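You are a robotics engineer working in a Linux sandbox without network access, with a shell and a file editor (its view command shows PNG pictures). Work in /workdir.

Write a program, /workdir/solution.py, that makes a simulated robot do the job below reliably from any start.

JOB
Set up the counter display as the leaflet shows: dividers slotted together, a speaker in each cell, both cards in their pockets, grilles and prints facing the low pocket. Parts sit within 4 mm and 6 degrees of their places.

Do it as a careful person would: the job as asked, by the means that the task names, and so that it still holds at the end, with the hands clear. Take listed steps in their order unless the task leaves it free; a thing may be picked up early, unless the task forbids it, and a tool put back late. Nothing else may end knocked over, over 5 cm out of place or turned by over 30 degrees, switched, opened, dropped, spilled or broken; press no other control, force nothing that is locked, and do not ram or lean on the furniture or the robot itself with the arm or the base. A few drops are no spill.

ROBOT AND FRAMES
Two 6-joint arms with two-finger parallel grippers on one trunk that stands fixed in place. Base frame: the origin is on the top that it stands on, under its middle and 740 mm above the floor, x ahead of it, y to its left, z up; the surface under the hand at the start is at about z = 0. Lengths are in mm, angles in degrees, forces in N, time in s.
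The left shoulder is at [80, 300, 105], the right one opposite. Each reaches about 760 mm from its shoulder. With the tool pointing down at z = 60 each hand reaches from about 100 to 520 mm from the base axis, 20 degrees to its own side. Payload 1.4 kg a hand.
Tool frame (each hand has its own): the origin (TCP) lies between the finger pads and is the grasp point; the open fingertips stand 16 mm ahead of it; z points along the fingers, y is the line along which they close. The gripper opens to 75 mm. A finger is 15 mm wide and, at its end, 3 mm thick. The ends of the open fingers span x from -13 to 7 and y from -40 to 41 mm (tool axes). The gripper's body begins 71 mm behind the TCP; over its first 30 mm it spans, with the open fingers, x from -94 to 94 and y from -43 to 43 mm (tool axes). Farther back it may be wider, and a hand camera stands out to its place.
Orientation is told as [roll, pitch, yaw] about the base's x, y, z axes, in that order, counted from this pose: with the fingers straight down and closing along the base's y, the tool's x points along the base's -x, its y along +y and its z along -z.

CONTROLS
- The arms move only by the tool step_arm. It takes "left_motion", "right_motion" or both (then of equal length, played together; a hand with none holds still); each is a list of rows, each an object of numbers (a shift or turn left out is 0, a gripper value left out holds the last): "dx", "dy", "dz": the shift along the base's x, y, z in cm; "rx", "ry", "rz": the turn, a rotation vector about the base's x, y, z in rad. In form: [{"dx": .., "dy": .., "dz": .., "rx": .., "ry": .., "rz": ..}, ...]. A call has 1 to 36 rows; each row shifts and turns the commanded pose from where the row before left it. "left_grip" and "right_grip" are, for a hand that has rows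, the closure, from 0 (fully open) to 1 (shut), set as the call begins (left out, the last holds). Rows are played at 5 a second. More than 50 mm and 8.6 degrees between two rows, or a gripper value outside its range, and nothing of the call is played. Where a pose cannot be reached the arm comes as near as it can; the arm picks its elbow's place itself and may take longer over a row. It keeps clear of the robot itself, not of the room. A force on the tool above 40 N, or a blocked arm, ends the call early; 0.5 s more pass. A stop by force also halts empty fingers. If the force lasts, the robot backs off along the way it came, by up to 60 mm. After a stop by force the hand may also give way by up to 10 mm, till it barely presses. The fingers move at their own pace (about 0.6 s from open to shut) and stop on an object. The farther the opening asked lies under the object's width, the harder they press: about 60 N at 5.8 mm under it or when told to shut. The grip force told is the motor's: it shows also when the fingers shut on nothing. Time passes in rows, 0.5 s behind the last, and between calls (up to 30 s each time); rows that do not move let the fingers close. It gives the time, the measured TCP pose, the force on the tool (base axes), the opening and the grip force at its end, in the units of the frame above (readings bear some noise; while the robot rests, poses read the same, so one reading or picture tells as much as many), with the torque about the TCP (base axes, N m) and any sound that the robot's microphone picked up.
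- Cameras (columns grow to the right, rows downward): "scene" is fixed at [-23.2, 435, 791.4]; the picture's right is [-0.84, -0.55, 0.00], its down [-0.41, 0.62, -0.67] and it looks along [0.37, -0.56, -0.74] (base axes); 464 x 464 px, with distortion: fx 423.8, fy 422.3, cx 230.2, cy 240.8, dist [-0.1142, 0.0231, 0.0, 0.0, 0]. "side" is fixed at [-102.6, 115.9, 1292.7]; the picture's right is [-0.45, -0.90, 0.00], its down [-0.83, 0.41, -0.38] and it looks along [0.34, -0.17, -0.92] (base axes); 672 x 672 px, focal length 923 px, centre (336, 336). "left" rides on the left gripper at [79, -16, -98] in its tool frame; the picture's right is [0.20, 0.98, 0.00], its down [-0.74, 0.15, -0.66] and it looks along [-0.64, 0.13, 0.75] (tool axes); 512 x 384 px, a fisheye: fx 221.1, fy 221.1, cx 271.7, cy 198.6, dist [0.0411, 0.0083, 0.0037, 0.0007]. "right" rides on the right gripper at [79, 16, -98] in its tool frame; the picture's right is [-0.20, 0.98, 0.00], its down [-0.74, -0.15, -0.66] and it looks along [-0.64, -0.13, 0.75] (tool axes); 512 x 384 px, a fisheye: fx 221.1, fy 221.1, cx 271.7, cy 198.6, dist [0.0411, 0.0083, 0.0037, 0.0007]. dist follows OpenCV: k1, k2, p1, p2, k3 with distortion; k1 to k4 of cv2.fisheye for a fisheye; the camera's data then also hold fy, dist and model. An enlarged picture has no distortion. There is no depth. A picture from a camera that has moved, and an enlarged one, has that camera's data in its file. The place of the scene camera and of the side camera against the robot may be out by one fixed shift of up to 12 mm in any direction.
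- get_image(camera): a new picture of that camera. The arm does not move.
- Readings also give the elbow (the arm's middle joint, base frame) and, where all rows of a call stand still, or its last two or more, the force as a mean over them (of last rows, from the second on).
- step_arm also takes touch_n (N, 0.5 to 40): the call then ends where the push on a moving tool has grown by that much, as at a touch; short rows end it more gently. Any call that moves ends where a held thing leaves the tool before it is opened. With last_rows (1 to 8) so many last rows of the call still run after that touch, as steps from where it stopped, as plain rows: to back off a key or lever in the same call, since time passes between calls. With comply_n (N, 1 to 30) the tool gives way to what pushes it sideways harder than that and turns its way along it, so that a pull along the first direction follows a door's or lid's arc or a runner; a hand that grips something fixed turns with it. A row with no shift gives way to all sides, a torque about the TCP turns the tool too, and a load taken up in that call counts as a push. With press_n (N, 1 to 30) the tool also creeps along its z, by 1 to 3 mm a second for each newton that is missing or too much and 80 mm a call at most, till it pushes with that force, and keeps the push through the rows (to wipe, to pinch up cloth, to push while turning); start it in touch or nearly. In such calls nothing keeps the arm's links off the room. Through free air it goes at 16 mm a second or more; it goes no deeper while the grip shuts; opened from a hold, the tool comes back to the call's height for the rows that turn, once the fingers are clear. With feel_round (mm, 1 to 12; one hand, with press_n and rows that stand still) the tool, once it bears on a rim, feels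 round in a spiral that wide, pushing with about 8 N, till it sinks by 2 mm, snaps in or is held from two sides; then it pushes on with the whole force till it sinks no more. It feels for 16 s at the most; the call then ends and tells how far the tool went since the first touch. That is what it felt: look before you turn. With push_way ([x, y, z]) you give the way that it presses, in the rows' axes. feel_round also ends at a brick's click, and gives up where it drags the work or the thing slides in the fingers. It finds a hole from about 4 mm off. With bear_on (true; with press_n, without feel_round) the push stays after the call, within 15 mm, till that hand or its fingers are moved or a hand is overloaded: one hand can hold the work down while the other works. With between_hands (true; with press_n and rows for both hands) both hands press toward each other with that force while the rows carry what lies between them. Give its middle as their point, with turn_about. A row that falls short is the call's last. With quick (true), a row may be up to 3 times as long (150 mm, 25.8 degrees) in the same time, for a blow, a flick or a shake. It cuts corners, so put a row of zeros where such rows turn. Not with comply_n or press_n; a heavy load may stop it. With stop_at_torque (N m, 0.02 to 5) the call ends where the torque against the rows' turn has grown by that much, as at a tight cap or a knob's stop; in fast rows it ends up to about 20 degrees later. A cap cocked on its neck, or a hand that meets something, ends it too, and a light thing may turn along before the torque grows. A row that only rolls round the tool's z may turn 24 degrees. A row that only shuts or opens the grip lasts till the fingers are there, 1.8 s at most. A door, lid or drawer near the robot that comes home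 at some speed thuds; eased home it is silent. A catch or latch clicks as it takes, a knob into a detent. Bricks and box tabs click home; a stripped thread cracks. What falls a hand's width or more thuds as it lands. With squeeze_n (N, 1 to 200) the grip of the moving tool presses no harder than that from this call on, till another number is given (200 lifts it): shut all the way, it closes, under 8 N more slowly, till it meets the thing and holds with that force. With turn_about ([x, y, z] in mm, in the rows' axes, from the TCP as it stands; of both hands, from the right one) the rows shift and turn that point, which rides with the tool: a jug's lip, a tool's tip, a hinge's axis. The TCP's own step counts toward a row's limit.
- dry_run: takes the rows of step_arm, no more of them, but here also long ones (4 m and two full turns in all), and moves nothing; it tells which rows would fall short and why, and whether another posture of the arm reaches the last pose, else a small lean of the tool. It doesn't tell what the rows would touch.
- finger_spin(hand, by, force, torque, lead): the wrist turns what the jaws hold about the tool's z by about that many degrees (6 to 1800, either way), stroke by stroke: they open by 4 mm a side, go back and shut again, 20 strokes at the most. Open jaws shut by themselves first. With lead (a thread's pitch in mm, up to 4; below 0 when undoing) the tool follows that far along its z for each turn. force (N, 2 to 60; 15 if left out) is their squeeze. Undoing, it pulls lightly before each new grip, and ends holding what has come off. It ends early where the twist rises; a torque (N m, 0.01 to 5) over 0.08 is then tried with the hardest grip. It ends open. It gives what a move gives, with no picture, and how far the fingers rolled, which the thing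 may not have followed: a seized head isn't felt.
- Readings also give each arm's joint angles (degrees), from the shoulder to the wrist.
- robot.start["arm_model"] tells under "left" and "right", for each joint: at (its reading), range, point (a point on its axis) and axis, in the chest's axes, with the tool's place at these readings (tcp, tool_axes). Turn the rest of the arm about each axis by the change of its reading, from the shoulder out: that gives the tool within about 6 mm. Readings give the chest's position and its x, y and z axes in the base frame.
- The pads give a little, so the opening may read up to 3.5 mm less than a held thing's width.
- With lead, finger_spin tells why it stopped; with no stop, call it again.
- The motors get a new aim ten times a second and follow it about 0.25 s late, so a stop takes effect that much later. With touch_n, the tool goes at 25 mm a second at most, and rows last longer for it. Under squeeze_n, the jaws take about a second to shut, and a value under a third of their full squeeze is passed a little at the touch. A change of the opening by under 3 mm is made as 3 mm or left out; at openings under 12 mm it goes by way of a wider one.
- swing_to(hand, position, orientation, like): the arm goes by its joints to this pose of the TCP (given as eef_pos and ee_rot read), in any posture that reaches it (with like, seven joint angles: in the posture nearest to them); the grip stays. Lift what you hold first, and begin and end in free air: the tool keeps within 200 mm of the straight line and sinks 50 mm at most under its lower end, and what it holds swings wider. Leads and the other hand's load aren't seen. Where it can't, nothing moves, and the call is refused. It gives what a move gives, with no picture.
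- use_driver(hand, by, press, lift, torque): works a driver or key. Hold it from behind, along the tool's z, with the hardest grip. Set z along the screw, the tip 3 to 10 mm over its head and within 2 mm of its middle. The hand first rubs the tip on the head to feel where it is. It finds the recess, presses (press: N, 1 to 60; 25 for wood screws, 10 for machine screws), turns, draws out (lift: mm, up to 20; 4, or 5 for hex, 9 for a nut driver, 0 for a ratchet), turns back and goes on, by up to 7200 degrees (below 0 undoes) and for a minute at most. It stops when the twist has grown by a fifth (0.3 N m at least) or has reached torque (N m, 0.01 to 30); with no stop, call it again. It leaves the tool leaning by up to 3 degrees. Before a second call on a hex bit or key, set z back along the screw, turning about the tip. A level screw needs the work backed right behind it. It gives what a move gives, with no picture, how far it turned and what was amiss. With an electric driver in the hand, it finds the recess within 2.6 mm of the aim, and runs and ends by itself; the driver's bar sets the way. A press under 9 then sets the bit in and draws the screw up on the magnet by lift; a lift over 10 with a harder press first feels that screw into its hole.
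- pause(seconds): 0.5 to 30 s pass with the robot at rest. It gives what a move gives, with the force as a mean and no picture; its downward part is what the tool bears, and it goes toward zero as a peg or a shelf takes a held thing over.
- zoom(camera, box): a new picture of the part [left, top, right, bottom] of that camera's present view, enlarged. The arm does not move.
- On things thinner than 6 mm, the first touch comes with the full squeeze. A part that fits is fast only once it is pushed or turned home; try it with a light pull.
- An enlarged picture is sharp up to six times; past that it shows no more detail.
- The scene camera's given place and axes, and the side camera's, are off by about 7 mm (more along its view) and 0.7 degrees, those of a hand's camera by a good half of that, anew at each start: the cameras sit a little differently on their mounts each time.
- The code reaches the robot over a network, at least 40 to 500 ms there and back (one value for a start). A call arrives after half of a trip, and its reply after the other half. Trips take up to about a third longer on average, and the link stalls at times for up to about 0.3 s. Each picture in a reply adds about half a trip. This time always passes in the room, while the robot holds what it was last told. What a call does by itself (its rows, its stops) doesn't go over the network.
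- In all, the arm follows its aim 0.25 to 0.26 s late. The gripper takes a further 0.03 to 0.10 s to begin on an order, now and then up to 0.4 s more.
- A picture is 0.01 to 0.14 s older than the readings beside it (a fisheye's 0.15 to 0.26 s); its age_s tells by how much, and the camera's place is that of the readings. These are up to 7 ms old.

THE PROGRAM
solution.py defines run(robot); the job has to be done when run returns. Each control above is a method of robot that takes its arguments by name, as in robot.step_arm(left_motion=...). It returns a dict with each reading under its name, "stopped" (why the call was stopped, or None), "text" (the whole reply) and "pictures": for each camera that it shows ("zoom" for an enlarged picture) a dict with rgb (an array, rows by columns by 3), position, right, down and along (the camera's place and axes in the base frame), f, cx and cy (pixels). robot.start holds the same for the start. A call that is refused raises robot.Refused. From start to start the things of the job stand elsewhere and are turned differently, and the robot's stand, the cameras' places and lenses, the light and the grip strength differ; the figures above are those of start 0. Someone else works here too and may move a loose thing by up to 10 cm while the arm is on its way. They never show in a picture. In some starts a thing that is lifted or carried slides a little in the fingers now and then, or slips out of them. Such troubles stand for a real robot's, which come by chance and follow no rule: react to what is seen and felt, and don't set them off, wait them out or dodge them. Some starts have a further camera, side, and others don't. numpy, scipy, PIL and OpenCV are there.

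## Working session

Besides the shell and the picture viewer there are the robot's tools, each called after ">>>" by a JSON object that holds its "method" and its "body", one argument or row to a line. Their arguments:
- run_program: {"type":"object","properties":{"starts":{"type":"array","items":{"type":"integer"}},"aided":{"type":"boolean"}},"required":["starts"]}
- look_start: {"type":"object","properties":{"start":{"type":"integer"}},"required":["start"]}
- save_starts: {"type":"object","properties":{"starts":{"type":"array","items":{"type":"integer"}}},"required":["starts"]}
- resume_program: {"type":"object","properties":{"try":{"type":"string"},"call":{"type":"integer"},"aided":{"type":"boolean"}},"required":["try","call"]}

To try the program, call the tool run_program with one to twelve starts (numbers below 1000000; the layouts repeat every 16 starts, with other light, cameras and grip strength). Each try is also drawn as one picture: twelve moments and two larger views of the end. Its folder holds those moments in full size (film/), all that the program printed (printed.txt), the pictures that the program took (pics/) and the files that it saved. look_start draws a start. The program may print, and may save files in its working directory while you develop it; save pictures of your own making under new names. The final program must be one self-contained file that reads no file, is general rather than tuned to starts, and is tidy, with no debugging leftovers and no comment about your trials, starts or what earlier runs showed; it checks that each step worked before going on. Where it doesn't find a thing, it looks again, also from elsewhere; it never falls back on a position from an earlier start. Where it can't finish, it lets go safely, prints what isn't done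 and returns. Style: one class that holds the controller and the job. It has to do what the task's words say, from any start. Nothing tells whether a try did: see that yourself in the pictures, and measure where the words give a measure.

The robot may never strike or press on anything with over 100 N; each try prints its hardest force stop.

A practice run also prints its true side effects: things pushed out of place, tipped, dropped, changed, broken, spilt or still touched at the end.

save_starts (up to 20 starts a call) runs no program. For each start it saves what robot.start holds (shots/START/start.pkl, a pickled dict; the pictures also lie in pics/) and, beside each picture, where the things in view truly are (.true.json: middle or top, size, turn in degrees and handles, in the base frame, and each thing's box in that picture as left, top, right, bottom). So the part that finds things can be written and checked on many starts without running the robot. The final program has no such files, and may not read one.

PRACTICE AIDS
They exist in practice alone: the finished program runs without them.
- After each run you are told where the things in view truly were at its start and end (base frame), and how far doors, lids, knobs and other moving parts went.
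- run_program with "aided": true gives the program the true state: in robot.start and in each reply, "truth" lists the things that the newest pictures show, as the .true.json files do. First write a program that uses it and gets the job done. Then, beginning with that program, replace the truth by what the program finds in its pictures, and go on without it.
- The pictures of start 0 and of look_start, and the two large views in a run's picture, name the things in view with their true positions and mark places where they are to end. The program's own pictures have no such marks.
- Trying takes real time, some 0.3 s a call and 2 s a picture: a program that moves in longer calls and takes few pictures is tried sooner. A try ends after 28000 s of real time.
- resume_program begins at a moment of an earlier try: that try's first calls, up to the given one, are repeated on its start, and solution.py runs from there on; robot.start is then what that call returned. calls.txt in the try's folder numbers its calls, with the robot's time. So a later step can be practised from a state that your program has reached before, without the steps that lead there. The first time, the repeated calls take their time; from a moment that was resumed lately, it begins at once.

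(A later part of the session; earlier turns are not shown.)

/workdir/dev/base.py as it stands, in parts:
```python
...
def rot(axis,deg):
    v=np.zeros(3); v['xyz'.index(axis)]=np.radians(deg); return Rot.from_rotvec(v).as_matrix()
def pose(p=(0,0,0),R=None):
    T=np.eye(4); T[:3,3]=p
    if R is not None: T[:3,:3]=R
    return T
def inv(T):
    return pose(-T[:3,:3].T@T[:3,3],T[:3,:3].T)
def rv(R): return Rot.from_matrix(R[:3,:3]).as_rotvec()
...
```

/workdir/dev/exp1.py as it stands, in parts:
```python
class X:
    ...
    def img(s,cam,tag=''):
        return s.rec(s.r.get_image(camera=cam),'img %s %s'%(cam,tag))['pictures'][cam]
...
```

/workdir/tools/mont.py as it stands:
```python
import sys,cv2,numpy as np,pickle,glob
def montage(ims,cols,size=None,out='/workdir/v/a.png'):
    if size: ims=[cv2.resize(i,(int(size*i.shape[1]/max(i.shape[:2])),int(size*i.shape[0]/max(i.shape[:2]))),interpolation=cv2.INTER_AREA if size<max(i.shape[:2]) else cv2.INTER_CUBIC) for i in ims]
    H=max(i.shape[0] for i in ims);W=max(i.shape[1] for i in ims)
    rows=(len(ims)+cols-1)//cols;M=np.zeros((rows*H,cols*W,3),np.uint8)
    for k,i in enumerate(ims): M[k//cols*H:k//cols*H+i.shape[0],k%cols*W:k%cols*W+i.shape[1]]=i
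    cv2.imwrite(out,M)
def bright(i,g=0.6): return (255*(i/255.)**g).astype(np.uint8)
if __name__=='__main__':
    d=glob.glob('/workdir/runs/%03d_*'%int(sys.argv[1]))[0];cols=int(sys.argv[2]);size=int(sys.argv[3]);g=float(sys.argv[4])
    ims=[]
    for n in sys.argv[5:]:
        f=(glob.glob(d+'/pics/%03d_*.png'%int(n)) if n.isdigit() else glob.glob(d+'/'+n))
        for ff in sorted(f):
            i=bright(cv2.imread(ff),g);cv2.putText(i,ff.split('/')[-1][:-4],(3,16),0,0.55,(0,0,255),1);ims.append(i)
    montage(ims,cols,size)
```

View /workdir/v/a.png

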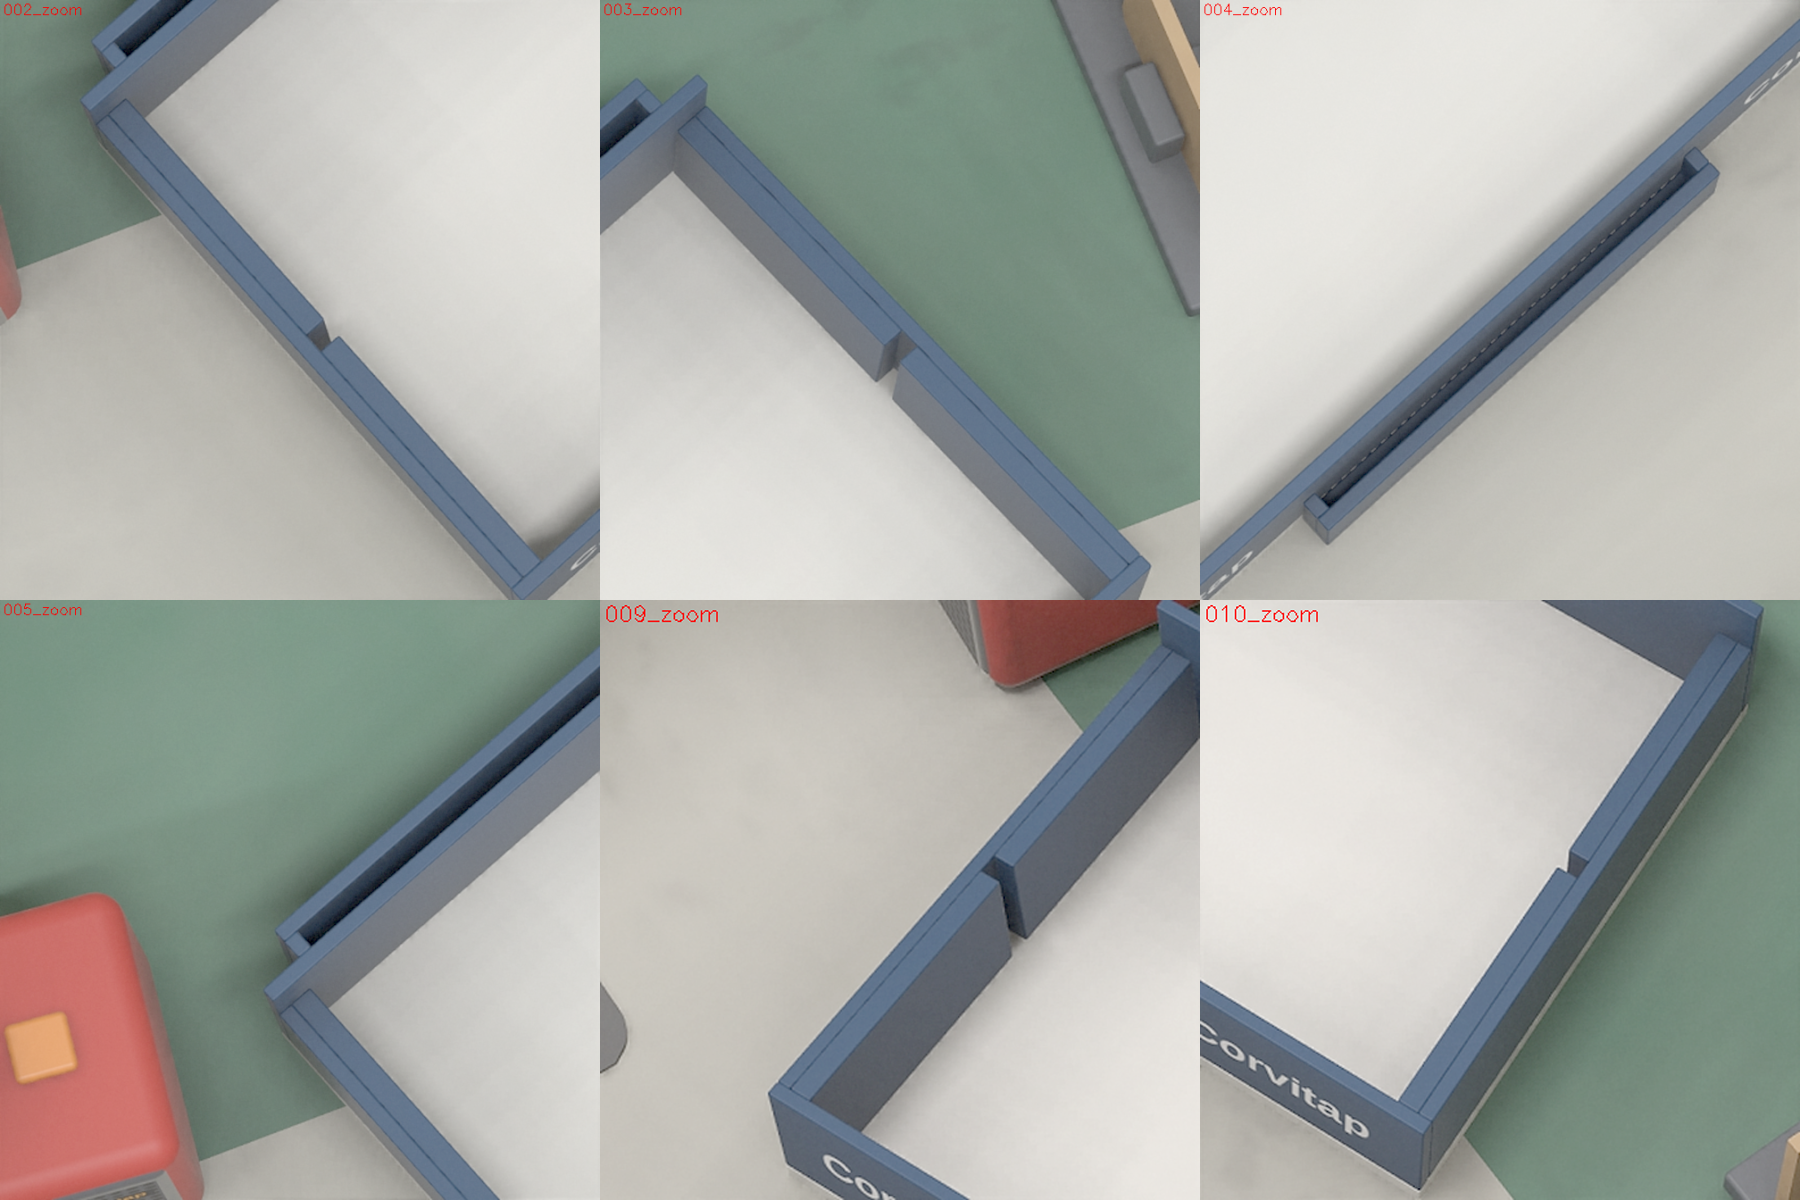

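```bash
cd /workdir; python3 tools/mont.py 5 4 500 0.6 20 23 27 40 21 24 28 41 14 16 36 35
```

```text
(no output)
```

View /workdir/v/a.png

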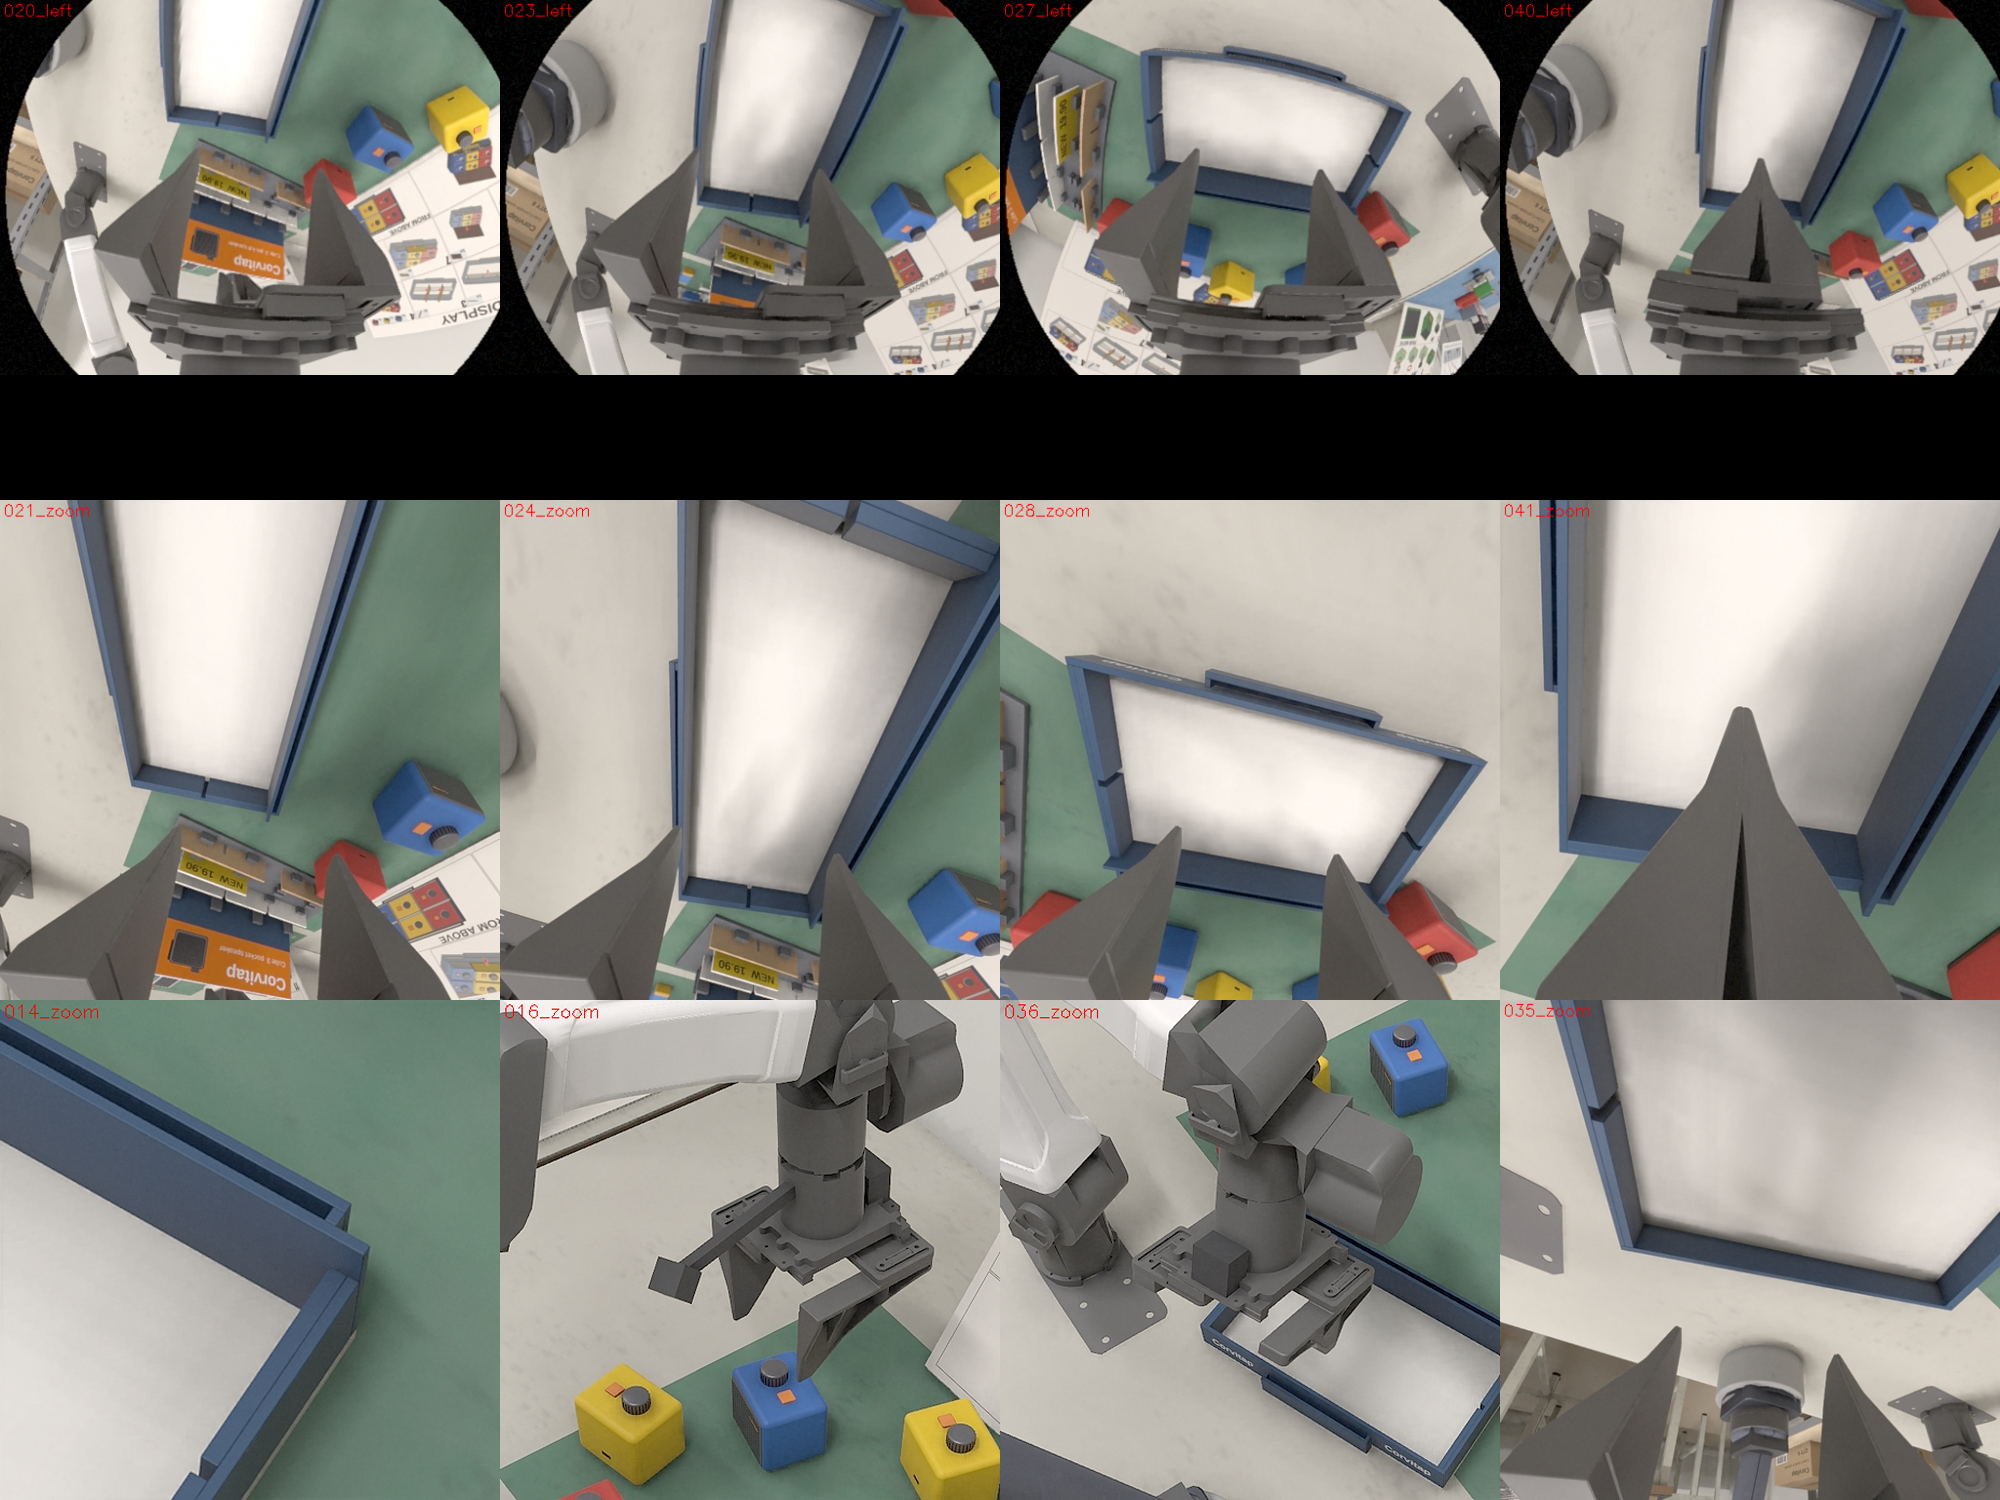

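```bash
cd /workdir; cat > dev/vis.py <<'E'
from types import SimpleNamespace as NS
from scipy.spatial import ConvexHull
from scipy.ndimage import map_coordinates, gaussian_filter1d

def apply(T,P): return P@T[:3,:3].T+T[:3,3]
def twist(v): return pose(v[:3],Rot.from_rotvec(v[3:]).as_matrix())
def untwist(T): return np.r_[T[:3,3],rv(T)]
def make_view(p):
    R=Rot.from_matrix(np.column_stack([p['right'],p['down'],p['along']])).as_matrix()
    return NS(img=np.sqrt(np.asarray(p['rgb'],np.float32)/255),T=pose(p['position'],R),f=np.array([p['f'],p.get('fy',p['f'])]),c=np.array([p['cx'],p['cy']])+PIX,dist=p.get('dist'),fisheye=p.get('model')=='fisheye')
PIX=-0.5
def project(v,P):
    if v.fisheye:
        r=np.hypot(P[...,0],P[...,1])+1e-9; t=np.arctan2(r,P[...,2]); k=v.dist
        s=t*(1+k[0]*t**2+k[1]*t**4+k[2]*t**6+k[3]*t**8)/r
    else:
        s=1/np.maximum(P[...,2],1e-3)
        if v.dist is not None:
            r2=np.minimum((P[...,0]**2+P[...,1]**2)*s*s,2); s=s*(1+v.dist[0]*r2+v.dist[1]*r2*r2)
    return P[...,:2]*s[...,None]*v.f+v.c
def rays(v,uv):
    m=(np.asarray(uv,float)-v.c)/v.f; rd=np.hypot(m[...,0],m[...,1])+1e-9; t=rd.copy(); k=v.dist
    if v.fisheye:
        for _ in range(8): t=rd/(1+k[0]*t**2+k[1]*t**4+k[2]*t**6+k[3]*t**8)
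    else:
        if k is not None:
            for _ in range(8): t=rd/(1+k[0]*t**2+k[1]*t**4)
        t=np.arctan(t)
    return np.concatenate([m*(np.sin(t)/rd)[...,None],np.cos(t)[...,None]],-1)
def box(x,y,z,col):
    x,y,z=sorted(x),sorted(y),sorted(z)
    return NS(A=np.vstack([-np.eye(3),np.eye(3)]),b=np.array([-x[0],-y[0],-z[0],x[1],y[1],z[1]],float),col=np.array(col,float),lo=np.array([x[0],y[0],z[0]],float),hi=np.array([x[1],y[1],z[1]],float))
def hull(P,col):
    e=np.unique(ConvexHull(P).equations.round(6),axis=0)
    return NS(A=e[:,:3],b=-e[:,3],col=np.array(col,float),P=np.array(P,float))
def inside(solids,P):
    out=np.full(len(P),-1)
    for i,s in enumerate(solids): out[(P@s.A.T<=s.b).all(1)]=i
    return out
def cast(bodies,D):
    """bodies: (solids, pose in camera). D: unit rays. -> distance, colour, normal"""
    best=np.full(len(D),np.inf);col=np.full((len(D),3),np.nan);nor=np.zeros((len(D),3))
    for solids,T in bodies:
        o=-T[:3,:3].T@T[:3,3]; d=D@T[:3,:3]
        for s in solids:
            den=s.A@d.T; den[np.abs(den)<1e-9]=1e-9
            t=(s.b-s.A@o)[:,None]/den
            tin=np.where(den<0,t,-np.inf); t0=tin.max(0); t1=np.where(den>0,t,np.inf).min(0)
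            hit=(t0<t1)&(t0>0)&(t0<best)
            if hit.any():
                k=tin[:,hit].argmax(0);best[hit]=t0[hit];col[hit]=s.col if s.col.ndim==1 else s.col[k];nor[hit]=s.A[k]@T[:3,:3].T
    return best,col,nor
def box_edges(solids,step=3.,counts=None):
    """sample points on the creases of a union of boxes"""
    P=[];D=[];cn=[]
    for s in solids:
        if not hasattr(s,'lo'): continue
        for a in range(3):
            b,c=(a+1)%3,(a+2)%3;L=s.hi[a]-s.lo[a]
            n=max(2,int(L/step)) if counts is None else counts[len(cn)];cn.append(n)
            for u in (s.lo[b],s.hi[b]):
                for w in (s.lo[c],s.hi[c]):
                    p=np.zeros((n,3));p[:,a]=s.lo[a]+L*(np.arange(n)+.5)/n;p[:,b]=u;p[:,c]=w;P.append(p);D.append(np.tile(np.eye(3)[a],(n,1)))
    return np.vstack(P),np.vstack(D),cn
def sample(img,uv):
    return cv2.remap(img,uv[...,0].astype(np.float32),uv[...,1].astype(np.float32),cv2.INTER_CUBIC,borderMode=cv2.BORDER_REPLICATE)
def visible_edges(v,T,P,D,bodies,side=1.5):
    Q=apply(T,P);E=D@T[:3,:3].T
    uv=project(v,Q);tg=project(v,Q+E*.1)-uv;ln=np.linalg.norm(tg,axis=1);tg/=ln[:,None]+1e-12
    n=np.column_stack([-tg[:,1],tg[:,0]]);H,W=v.img.shape[:2];r=np.linalg.norm(Q,axis=1)
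    ok=(Q[:,2]>0.25*r)&(uv>5).all(1)&(uv<[W-6,H-6]).all(1)&(ln*10*r/v.f[0]>.2)
    i=np.flatnonzero(ok)
    d,_,_=cast(bodies,Q[i]/r[i,None]); i=i[d>r[i]-.3]
    da,ca,na=cast(bodies,rays(v,uv[i]+side*n[i]));db,cb,nb=cast(bodies,rays(v,uv[i]-side*n[i]))
    return i,uv[i],n[i],ca,cb,na,nb,da,db
E
cat > dev/geo_tray.py <<'E'
exec(open('/workdir/dev/base.py').read());exec(open('/workdir/dev/vis.py').read())
import sys;sys.path.insert(0,'/workdir/tools')
from mont import *
from scipy.optimize import least_squares
BLUE=(.36,.45,.56);WHITE=(.9,.9,.88);BG=np.array((.6,.68,.6))
def tray(g):
    S=[box((-g['xo'],g['xo']),(-g['yo'],g['yo']),(0,g['hf']),WHITE),
       box((-g['xo'],g['xo']),(-g['yo'],-g['yi']),(g['hf'],g['hfr']),BLUE),
       box((-g['xo'],g['xo']),(g['yi'],g['yo']),(g['hf'],42),BLUE),
       box((-g['rpo'],g['rpo']),(g['ry1'],g['ry2']),(g['rz0'],g['rh']),BLUE),
       box((-g['fpo'],g['fpo']),(-g['fy1'],-g['fy2']),(g['fz0'],g['fh']),BLUE)]
    for s in(-1,1):
        S+=[box((s*g['xw'],s*g['xo']),(-g['yi'],g['yi']),(g['hf'],g['hs']),BLUE),
            box((s*g['rpi'],s*g['rpo']),(g['yo'],g['ry1']),(g['rz0'],g['rh']),BLUE),
            box((s*g['fpi'],s*g['fpo']),(-g['yo'],-g['fy1']),(g['fz0'],g['fh']),BLUE)]
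        for t in(-1,1): S+=[box((s*g['xi'],s*g['xw']),(t*g['gw'],t*g['yi']),(g['hf'],g['hl']),BLUE)]
    return S
G=dict(xo=113.5,yo=61,yi=58,hf=3,hfr=26,rpo=104,rpi=101,ry1=65,ry2=68,rz0=0,rh=42,fpo=49,fpi=46,fy1=65,fy2=68,fz0=0,fh=18,xw=110.5,xi=106,gw=2,hs=26,hl=26)
def draw(v,T,S,others=()):
    P,D,_=box_edges(S,1.);i,uv,n,ca,cb,na,nb,da,db=visible_edges(v,T,P,D,[(S,T)]+list(others),.3)
    k=(np.abs(na-nb).sum(1)>.1)|(np.abs(np.nan_to_num(da-db,nan=9))>2)|(np.nan_to_num(np.abs(ca-cb).sum(1),nan=1)>.01)
    im=(np.clip(v.img[:,:,::-1],0,1)*255).astype(np.uint8);im=cv2.resize(im,None,fx=2,fy=2,interpolation=cv2.INTER_CUBIC)
    for p in uv[k]: cv2.circle(im,tuple(((p*2+.5)*16).astype(int)),14,(0,0,255),-1,cv2.LINE_AA,4)
    return im
def match(v,T,S,P,D,rng,weak,others=(),bg=BG):
    i,uv,n,ca,cb,na,nb,da,db=visible_edges(v,T,P,D,[(S,T)]+list(others))
    ca=np.where(np.isnan(ca),bg,ca);cb=np.where(np.isnan(cb),bg,cb);dc=ca-cb;m=np.linalg.norm(dc,axis=1)
    strong=m>.05;k=(strong|(weak&(np.abs(na-nb).sum(1)>.1)))&(ca[:,0]>=0)&(cb[:,0]>=0)
    i,uv,n,dc,m,strong=i[k],uv[k],n[k],dc[k],m[k],strong[k]
    if len(i)==0: return i,uv,n,np.zeros(0)
    s=np.arange(-rng-3,rng+3.01,.5);tg=np.column_stack([n[:,1],-n[:,0]])
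    I=sum(sample(v.img,uv[:,None]+n[:,None]*s[None,:,None]+tg[:,None]*o) for o in(-2,-1,0,1,2))/5
    g=gaussian_filter1d(I,1.5,axis=1,order=1)*2
    r=np.where(strong[:,None],(g*(dc/(m[:,None]+1e-9))[:,None]).sum(2),np.linalg.norm(g,axis=2))
    sc=r*np.exp(-.5*(s/rng)**2);pk=np.zeros_like(r,bool);pk[:,1:-1]=(r[:,1:-1]>=r[:,:-2])&(r[:,1:-1]>r[:,2:]);sc[~pk|(np.abs(s)>rng)]=0
    j=sc.argmax(1).clip(1,len(s)-2);a=np.arange(len(j));y0,y1,y2=r[a,j-1],r[a,j],r[a,j+1]
    off=s[j]+.25*(y0-y2)/np.minimum(y0-2*y1+y2,-1e-9);ok=(sc[a,j]>0)&(y1>.008)
    return i[ok],(uv+n*off[:,None])[ok],n[ok],np.clip(y1[ok]/.04,0,1)
if __name__=='__main__':
    st,log=pickle.load(open('/workdir/runs/005_start9/log.pkl','rb'))
    V=[(l[0].split()[1],make_view(p)) for l in log for p in l[3].values()]
    W=pose((201,78,0),rot('z',-69))
    ims=[draw(V[k][1],inv(V[k][1].T)@W,tray(G)) for k in (0,7,20)]
    print([(k,c) for k,(c,v) in enumerate(V)])
    montage(ims,3,660)
E
python3 dev/geo_tray.py
```

```text
[(0, 'side'), (1, 'side'), (2, 'side'), (3, 'side'), (4, 'side'), (5, 'side'), (6, 'side'), (7, 'scene'), (8, 'scene'), (9, 'scene'), (10, 'scene'), (11, 'scene'), (12, 'scene'), (13, 'scene'), (14, 'scene'), (15, 'left'), (16, 'left'), (17, 'left'), (18, 'left'), (19, 'left'), (20, 'left'), (21, 'left'), (22, 'left'), (23, 'left'), (24, 'left'), (25, 'scene'), (26, 'left'), (27, 'left')]
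```

View /workdir/v/a.png

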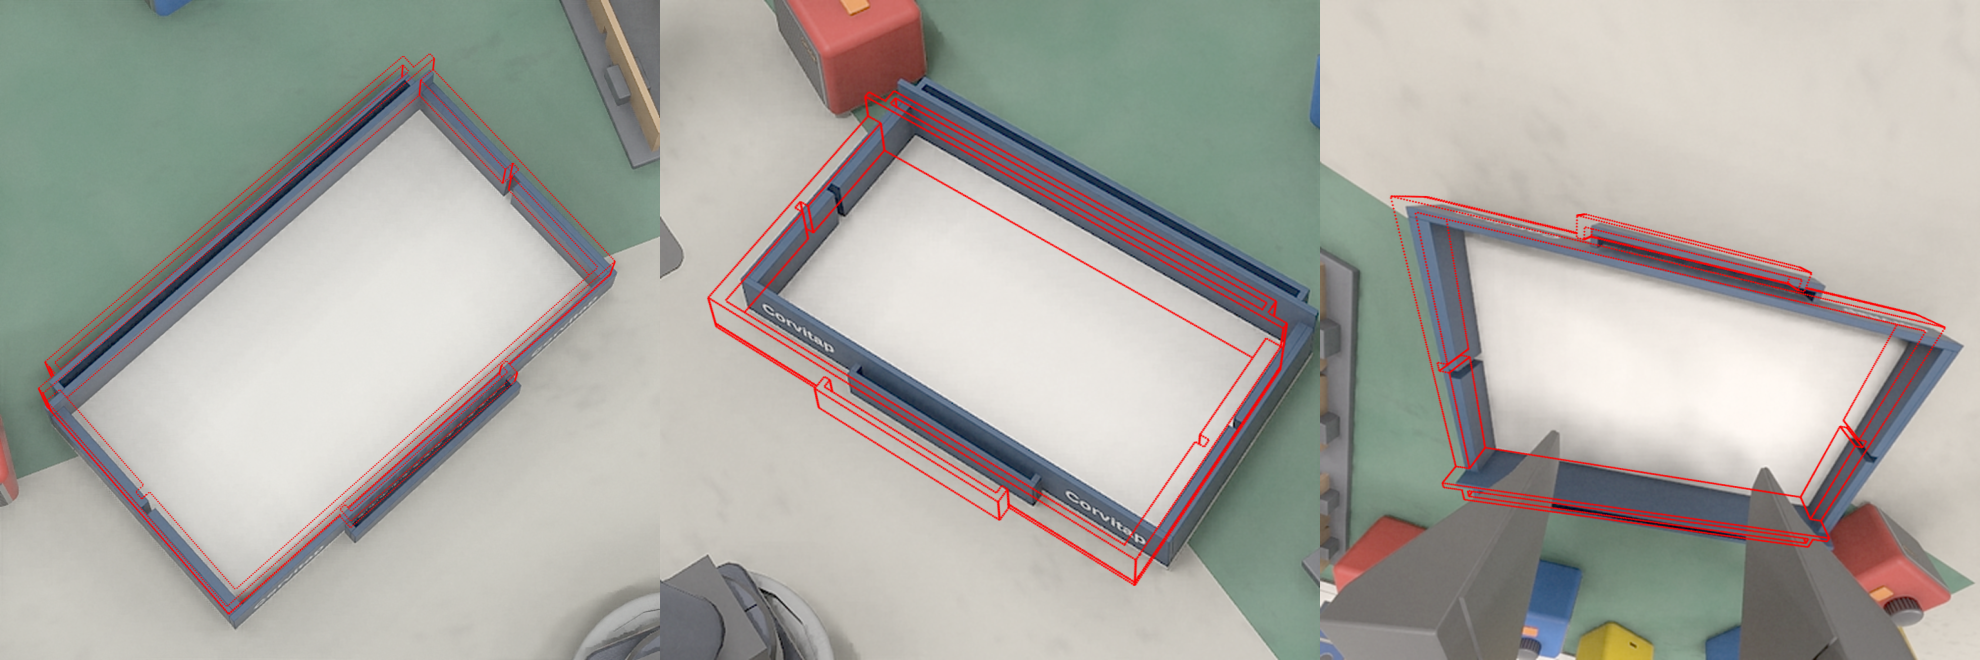

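```bash
cd /workdir; cat > dev/fit0.py <<'E'
def shrink(v,k):
    if k==1: return v
    H,W=v.img.shape[:2];w,h=round(W/k),round(H/k);s=np.array([w/W,h/H])
    return NS(**{**vars(v),'img':cv2.resize(v.img,(w,h),interpolation=cv2.INTER_AREA),'f':v.f*s,'c':(v.c+.5)*s-.5})
def rigid(Vs,T,S,P,D,levels=((8,6),(4,5),(2,4),(1,3),(1,2)),sig=(20,20,20,.1,.1,.1),others=(),drop=None):
    T0=T.copy();Wp=np.diag(1/np.array(sig)**2.)
    for li,(k,rng) in enumerate(levels):
        vs=[shrink(v,k) for v in Vs]
        for rep in range(2):
            M=[(v,)+match(v,T,S,P,D,rng,li==len(levels)-1,others) for v in vs]
            if drop: M=[(v,i[q],uv[q],n[q],w[q]) for v,i,uv,n,w in M for q in [~drop(v,uv)]]
            for it in range(6):
                r=[];J=[];ww=[]
                for v,i,uv,n,w in M:
                    if not len(i): continue
                    Q=apply(T,P[i]);u=project(v,Q);G=np.stack([((project(v,Q+e*.01)-u)*n).sum(1)*100 for e in np.eye(3)],1)@T[:3,:3]
                    r.append(((u-uv)*n).sum(1));J.append(np.hstack([G,np.cross(P[i],G)]));ww.append(w)
                r=np.concatenate(r);J=np.vstack(J);c=max(rng*.7**it,.7);w=np.concatenate(ww)/(1+(r/c)**2)**2
                T=T@twist(-np.linalg.solve(J.T@(J*w[:,None])+Wp,J.T@(w*r)+Wp@untwist(inv(T0)@T)))
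    return T,r,M
def grey(v,uv):
    if not len(uv): return np.zeros(0,bool)
    m=((v.img.max(2)-v.img.min(2)<.035)&(v.img.max(2)<.6)).astype(np.uint8);m=cv2.dilate(cv2.morphologyEx(m,cv2.MORPH_OPEN,np.ones((5,5))),np.ones((9,9)))
    return m[uv[:,1].round().astype(int).clip(0,m.shape[0]-1),uv[:,0].round().astype(int).clip(0,m.shape[1]-1)]>0
def bundle(groups,Ts,model,G,free,iters=3,rng=2,others=lambda k:(),drop=None,step=1.5):
    for it in range(iters):
        S=model(G);P,D,cn=box_edges(S,step)
        M=[]
        for k,(Vs,T) in enumerate(zip(groups,Ts)):
            for v in Vs:
                i,uv,n,w=match(v,T,S,P,D,rng,True,others(k))
                q=~drop(v,uv) if drop else np.ones(len(i),bool);M.append((k,v,i[q],uv[q],n[q],w[q]))
        def res(x):
            g={**G,**dict(zip(free,x))};P,_,_=box_edges(model(g),counts=cn);X=x[len(free):].reshape(-1,6)
            return np.concatenate([np.sqrt(w)*((project(v,apply(Ts[k]@twist(X[k]),P[i]))-uv)*n).sum(1) for k,v,i,uv,n,w in M]+[(x[:len(free)]-[G[f] for f in free])*.3,(X*[.05,.05,.05,20,20,20]).ravel()])
        o=least_squares(res,np.r_[[G[f] for f in free],np.zeros(6*len(Ts))],loss='cauchy',f_scale=.5,x_scale='jac',max_nfev=15)
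        G={**G,**dict(zip(free,o.x))};Ts=[T@twist(d) for T,d in zip(Ts,o.x[len(free):].reshape(-1,6))]
        print(it,'n',len(o.fun),'med',np.median(np.abs(o.fun)).round(3))
    print({k:round(float(v),2) for k,v in G.items()})
    return G,Ts
E
cat > dev/geo_tray2.py <<'E'
src=open('/workdir/dev/geo_tray.py').read().split("if __name__")[0];exec(src);exec(open('/workdir/dev/fit0.py').read())
st,log=pickle.load(open('/workdir/runs/005_start9/log.pkl','rb'))
V=[make_view(p) for l in log for p in l[3].values()]
W=pose((201,78,0),rot('z',-69))
groups=[[V[i] for i in g] for g in ([0,1,2,3,4,5],[7,8,9,10,11,12],[16],[18],[20],[22],[27])]
S=tray(G);P,D,_=box_edges(S,2.)
Ts=[]
for g in groups:
    T0=inv(g[0].T)@W
    T,r,M=rigid(g[:1],T0,S,P,D,drop=grey);Ts.append(T);print(len(r),np.median(np.abs(r)),untwist(inv(T0)@T)*[1,1,1,57.3,57.3,57.3])
free=[k for k in G if k not in('xo','rz0','fz0')]
G,Ts=bundle(groups,Ts,tray,G,free,iters=2,rng=7,drop=grey)
G,Ts=bundle(groups,Ts,tray,G,free,iters=3,rng=2.5,drop=grey)
pickle.dump((G,Ts),open('/workdir/v/g.pkl','wb'))
montage([draw(groups[a][b],Ts[a],tray(G)) for a,b in ((0,2),(0,3),(1,1),(1,3),(1,5),(3,0))],3,660)
E
time python3 dev/geo_tray2.py
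```

```text
1478 0.459996022506983 [ -2.19  -3.95 -12.35   5.34   0.38   0.66]
1574 0.16586047293353964 [ 8.58 11.7   3.81 -1.53  0.13 -0.26]
536 0.25678900265787263 [-22.85   2.77  12.53   9.     2.76  -1.09]
613 0.7767256156352422 [-15.63   5.37   0.08  -0.08  -1.6   -1.31]
1294 0.412547872418391 [-6.13  1.77  4.86 -1.75  1.77 -0.55]
943 0.4948053321142216 [-13.73  19.93   5.67  -0.12   6.48  -0.88]
348 0.4559172146178599 [-9.27  4.34  0.61  4.41  3.94 -0.88]
0 n 14016 med 0.54
1 n 14758 med 0.441
{'xo': 113.5, 'yo': 61.1, 'yi': 58.13, 'hf': 4.09, 'hfr': 29.96, 'rpo': 104.64, 'rpi': 101.75, 'ry1': 64.3, 'ry2': 68.2, 'rz0': 0.0, 'rh': 41.64, 'fpo': 49.36, 'fpi': 46.94, 'fy1': 67.93, 'fy2': 68.09, 'fz0': 0.0, 'fh': 25.14, 'xw': 110.73, 'xi': 106.2, 'gw': 2.05, 'hs': 29.78, 'hl': 29.88}
0 n 12838 med 0.242
1 n 13123 med 0.229
2 n 13081 med 0.229
{'xo': 113.5, 'yo': 61.03, 'yi': 58.05, 'hf': 3.94, 'hfr': 29.81, 'rpo': 104.68, 'rpi': 102.01, 'ry1': 64.25, 'ry2': 68.17, 'rz0': 0.0, 'rh': 41.54, 'fpo': 49.35, 'fpi': 47.1, 'fy1': 68.15, 'fy2': 68.15, 'fz0': 0.0, 'fh': 23.86, 'xw': 110.72, 'xi': 106.2, 'gw': 2.04, 'hs': 29.66, 'hl': 29.75}<string>:21: RuntimeWarning: invalid value encountered in subtract

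real	0m28.541s
user	0m40.080s
sys	0m0.378s
```

View /workdir/v/a.png

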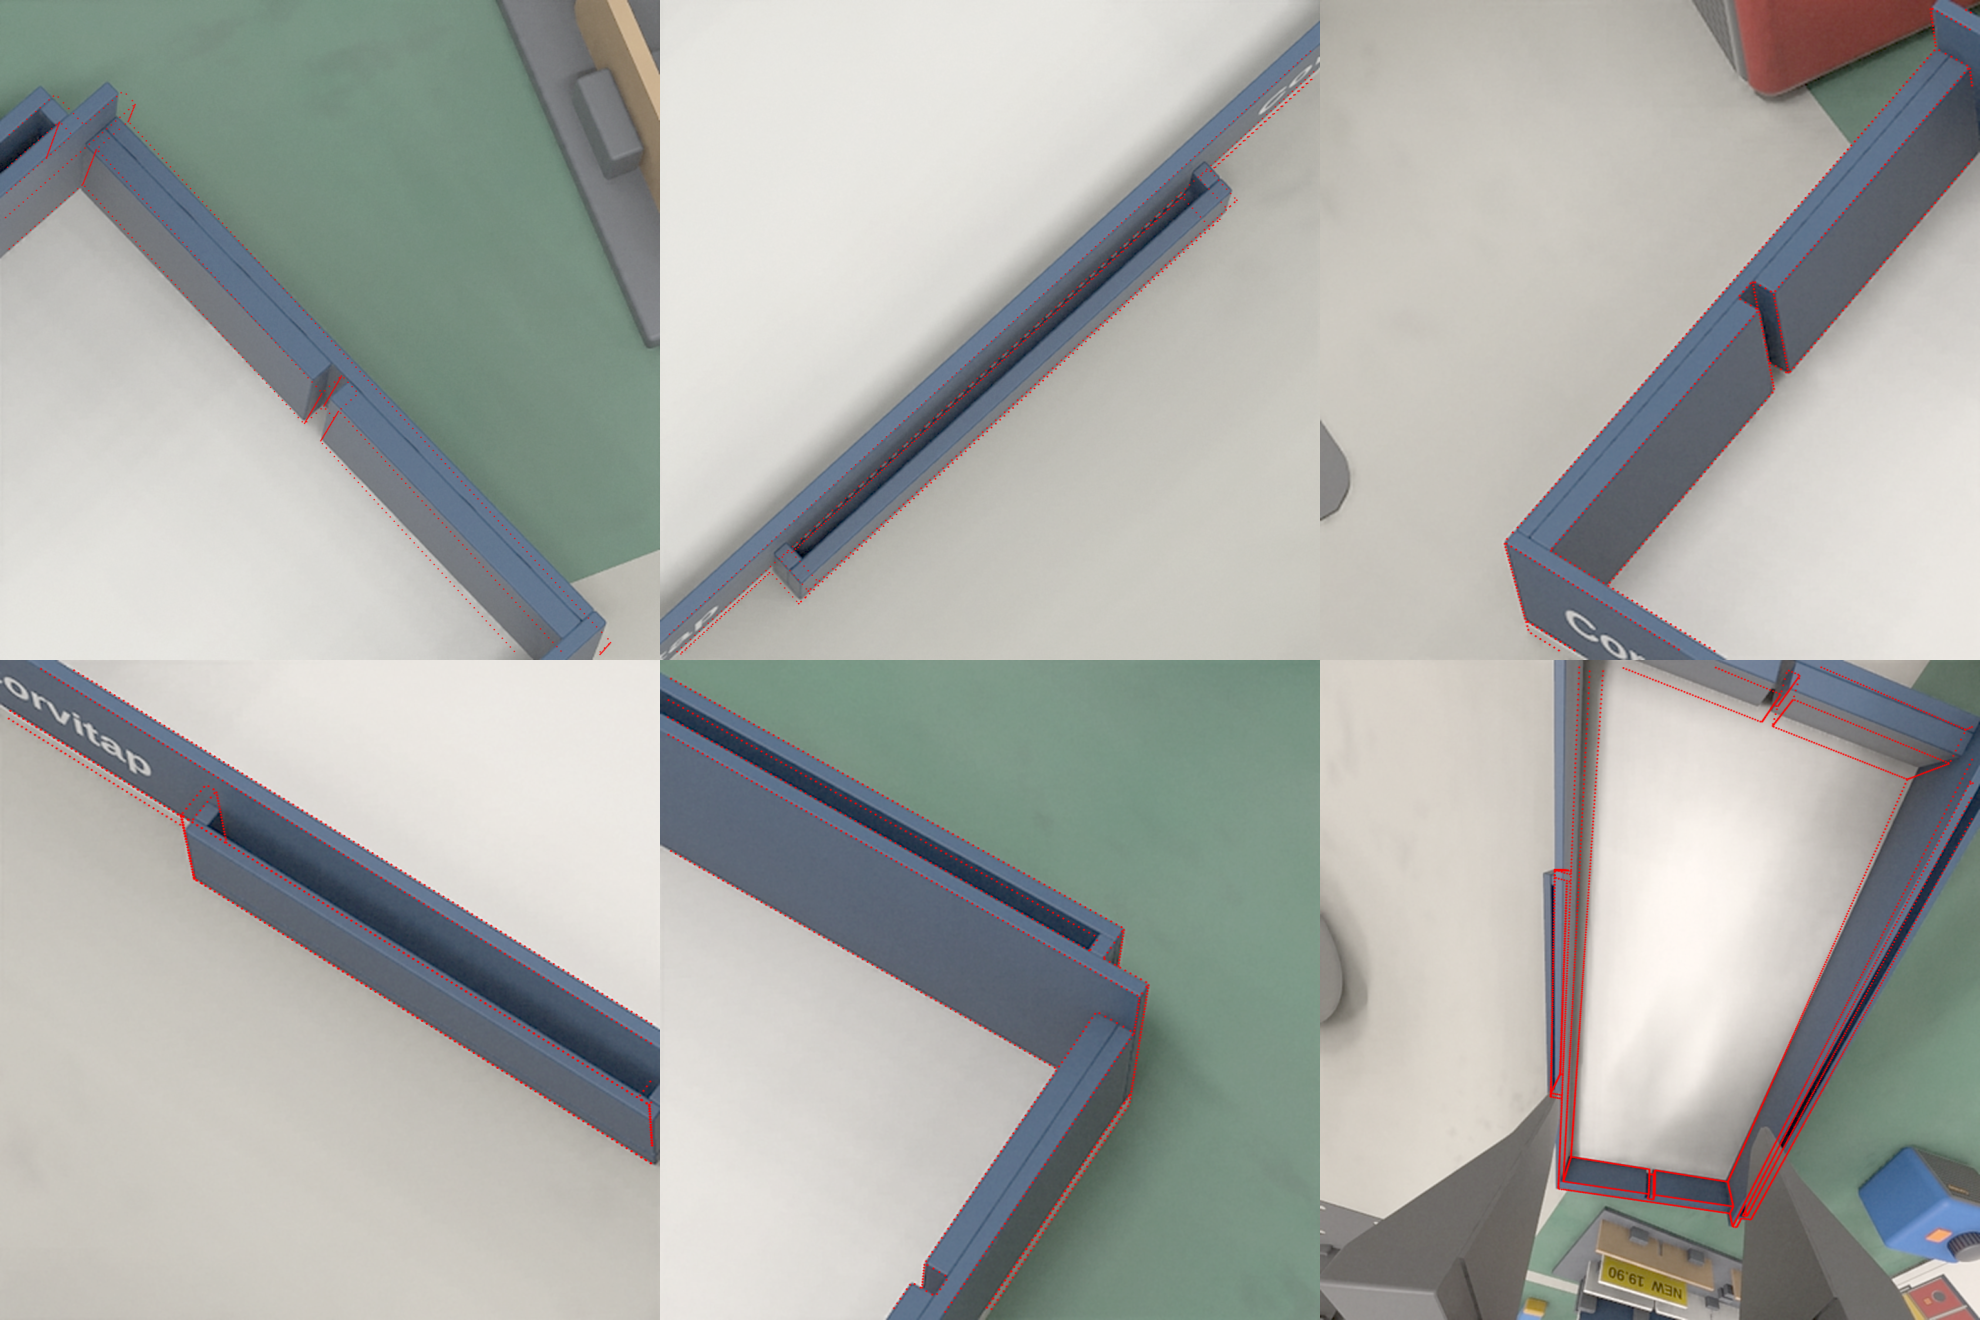

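```bash
cd /workdir; sed -i 's/^G=dict(xo.*/G=dict(xo=113.5,yo=61,yi=58,hf=4,hfr=30,rpo=104.6,rpi=101.6,ry1=65.2,ry2=68.2,rz0=4,rh=42,fpo=49.4,fpi=46.4,fy1=65.2,fy2=68.2,fz0=4,fh=21,xw=110.6,xi=106.2,gw=2.05,hs=30,hl=30)/' dev/geo_tray.py
sed -i 's/^    S=\[box((-g\[.xo.\],g\[.xo.\]),(-g\[.yo.\],g\[.yo.\]),(0,g\[.hf.\]),WHITE),/    S=[box((-g["xo"],g["xo"]),(-g["yo"],g["yo"]),(0,g["hf"]),WHITE),box((-g["rpo"],g["rpo"]),(g["yo"],g["ry2"]),(0,g["rz0"]),BLUE),box((-g["fpo"],g["fpo"]),(-g["yo"],-g["fy2"]),(0,g["fz0"]),BLUE),/' dev/geo_tray.py
sed -i 's/iters=2,rng=7/iters=2,rng=4/' dev/geo_tray2.py; time python3 dev/geo_tray2.py 2>&1 | grep -v Warn
```

```text
1564 0.3950837198541015 [-2.36 -4.38 -9.38  5.85  0.04  0.64]
1615 0.12912640971733538 [ 8.45 13.5   0.93  0.9   0.19 -0.26]
555 0.31161477800711723 [-15.13  -0.68  -4.6   -1.56   1.5   -1.16]
696 0.6402047819939507 [-16.22   3.84   0.75  -0.29   1.09  -0.31]
1487 0.32020007455053767 [-6.31  1.96  1.02 -1.18  1.78 -0.53]
924 0.48677586705482934 [-18.13  12.96   0.59  -0.04   0.93  -0.91]
357 0.3655123583384787 [-6.93  5.04 -1.31  3.25  4.   -0.9 ]
0 n 13701 med 0.254
1 n 13058 med 0.245
{'xo': 113.5, 'yo': 60.99, 'yi': 58.09, 'hf': 3.9, 'hfr': 29.7, 'rpo': 104.78, 'rpi': 101.56, 'ry1': 64.48, 'ry2': 68.04, 'rz0': 4.0, 'rh': 41.9, 'fpo': 49.29, 'fpi': 47.0, 'fy1': 65.22, 'fy2': 68.18, 'fz0': 4.0, 'fh': 17.73, 'xw': 110.71, 'xi': 106.2, 'gw': 2.04, 'hs': 29.71, 'hl': 29.71}
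0 n 13006 med 0.206
1 n 12940 med 0.193
2 n 12684 med 0.18
{'xo': 113.5, 'yo': 61.01, 'yi': 58.08, 'hf': 3.98, 'hfr': 29.75, 'rpo': 104.75, 'rpi': 101.83, 'ry1': 64.13, 'ry2': 68.06, 'rz0': 4.0, 'rh': 41.86, 'fpo': 49.28, 'fpi': 46.95, 'fy1': 65.22, 'fy2': 68.18, 'fz0': 4.0, 'fh': 17.76, 'xw': 110.69, 'xi': 106.2, 'gw': 2.06, 'hs': 29.8, 'hl': 29.79}
real	0m28.826s
user	0m39.910s
sys	0m0.362s
```

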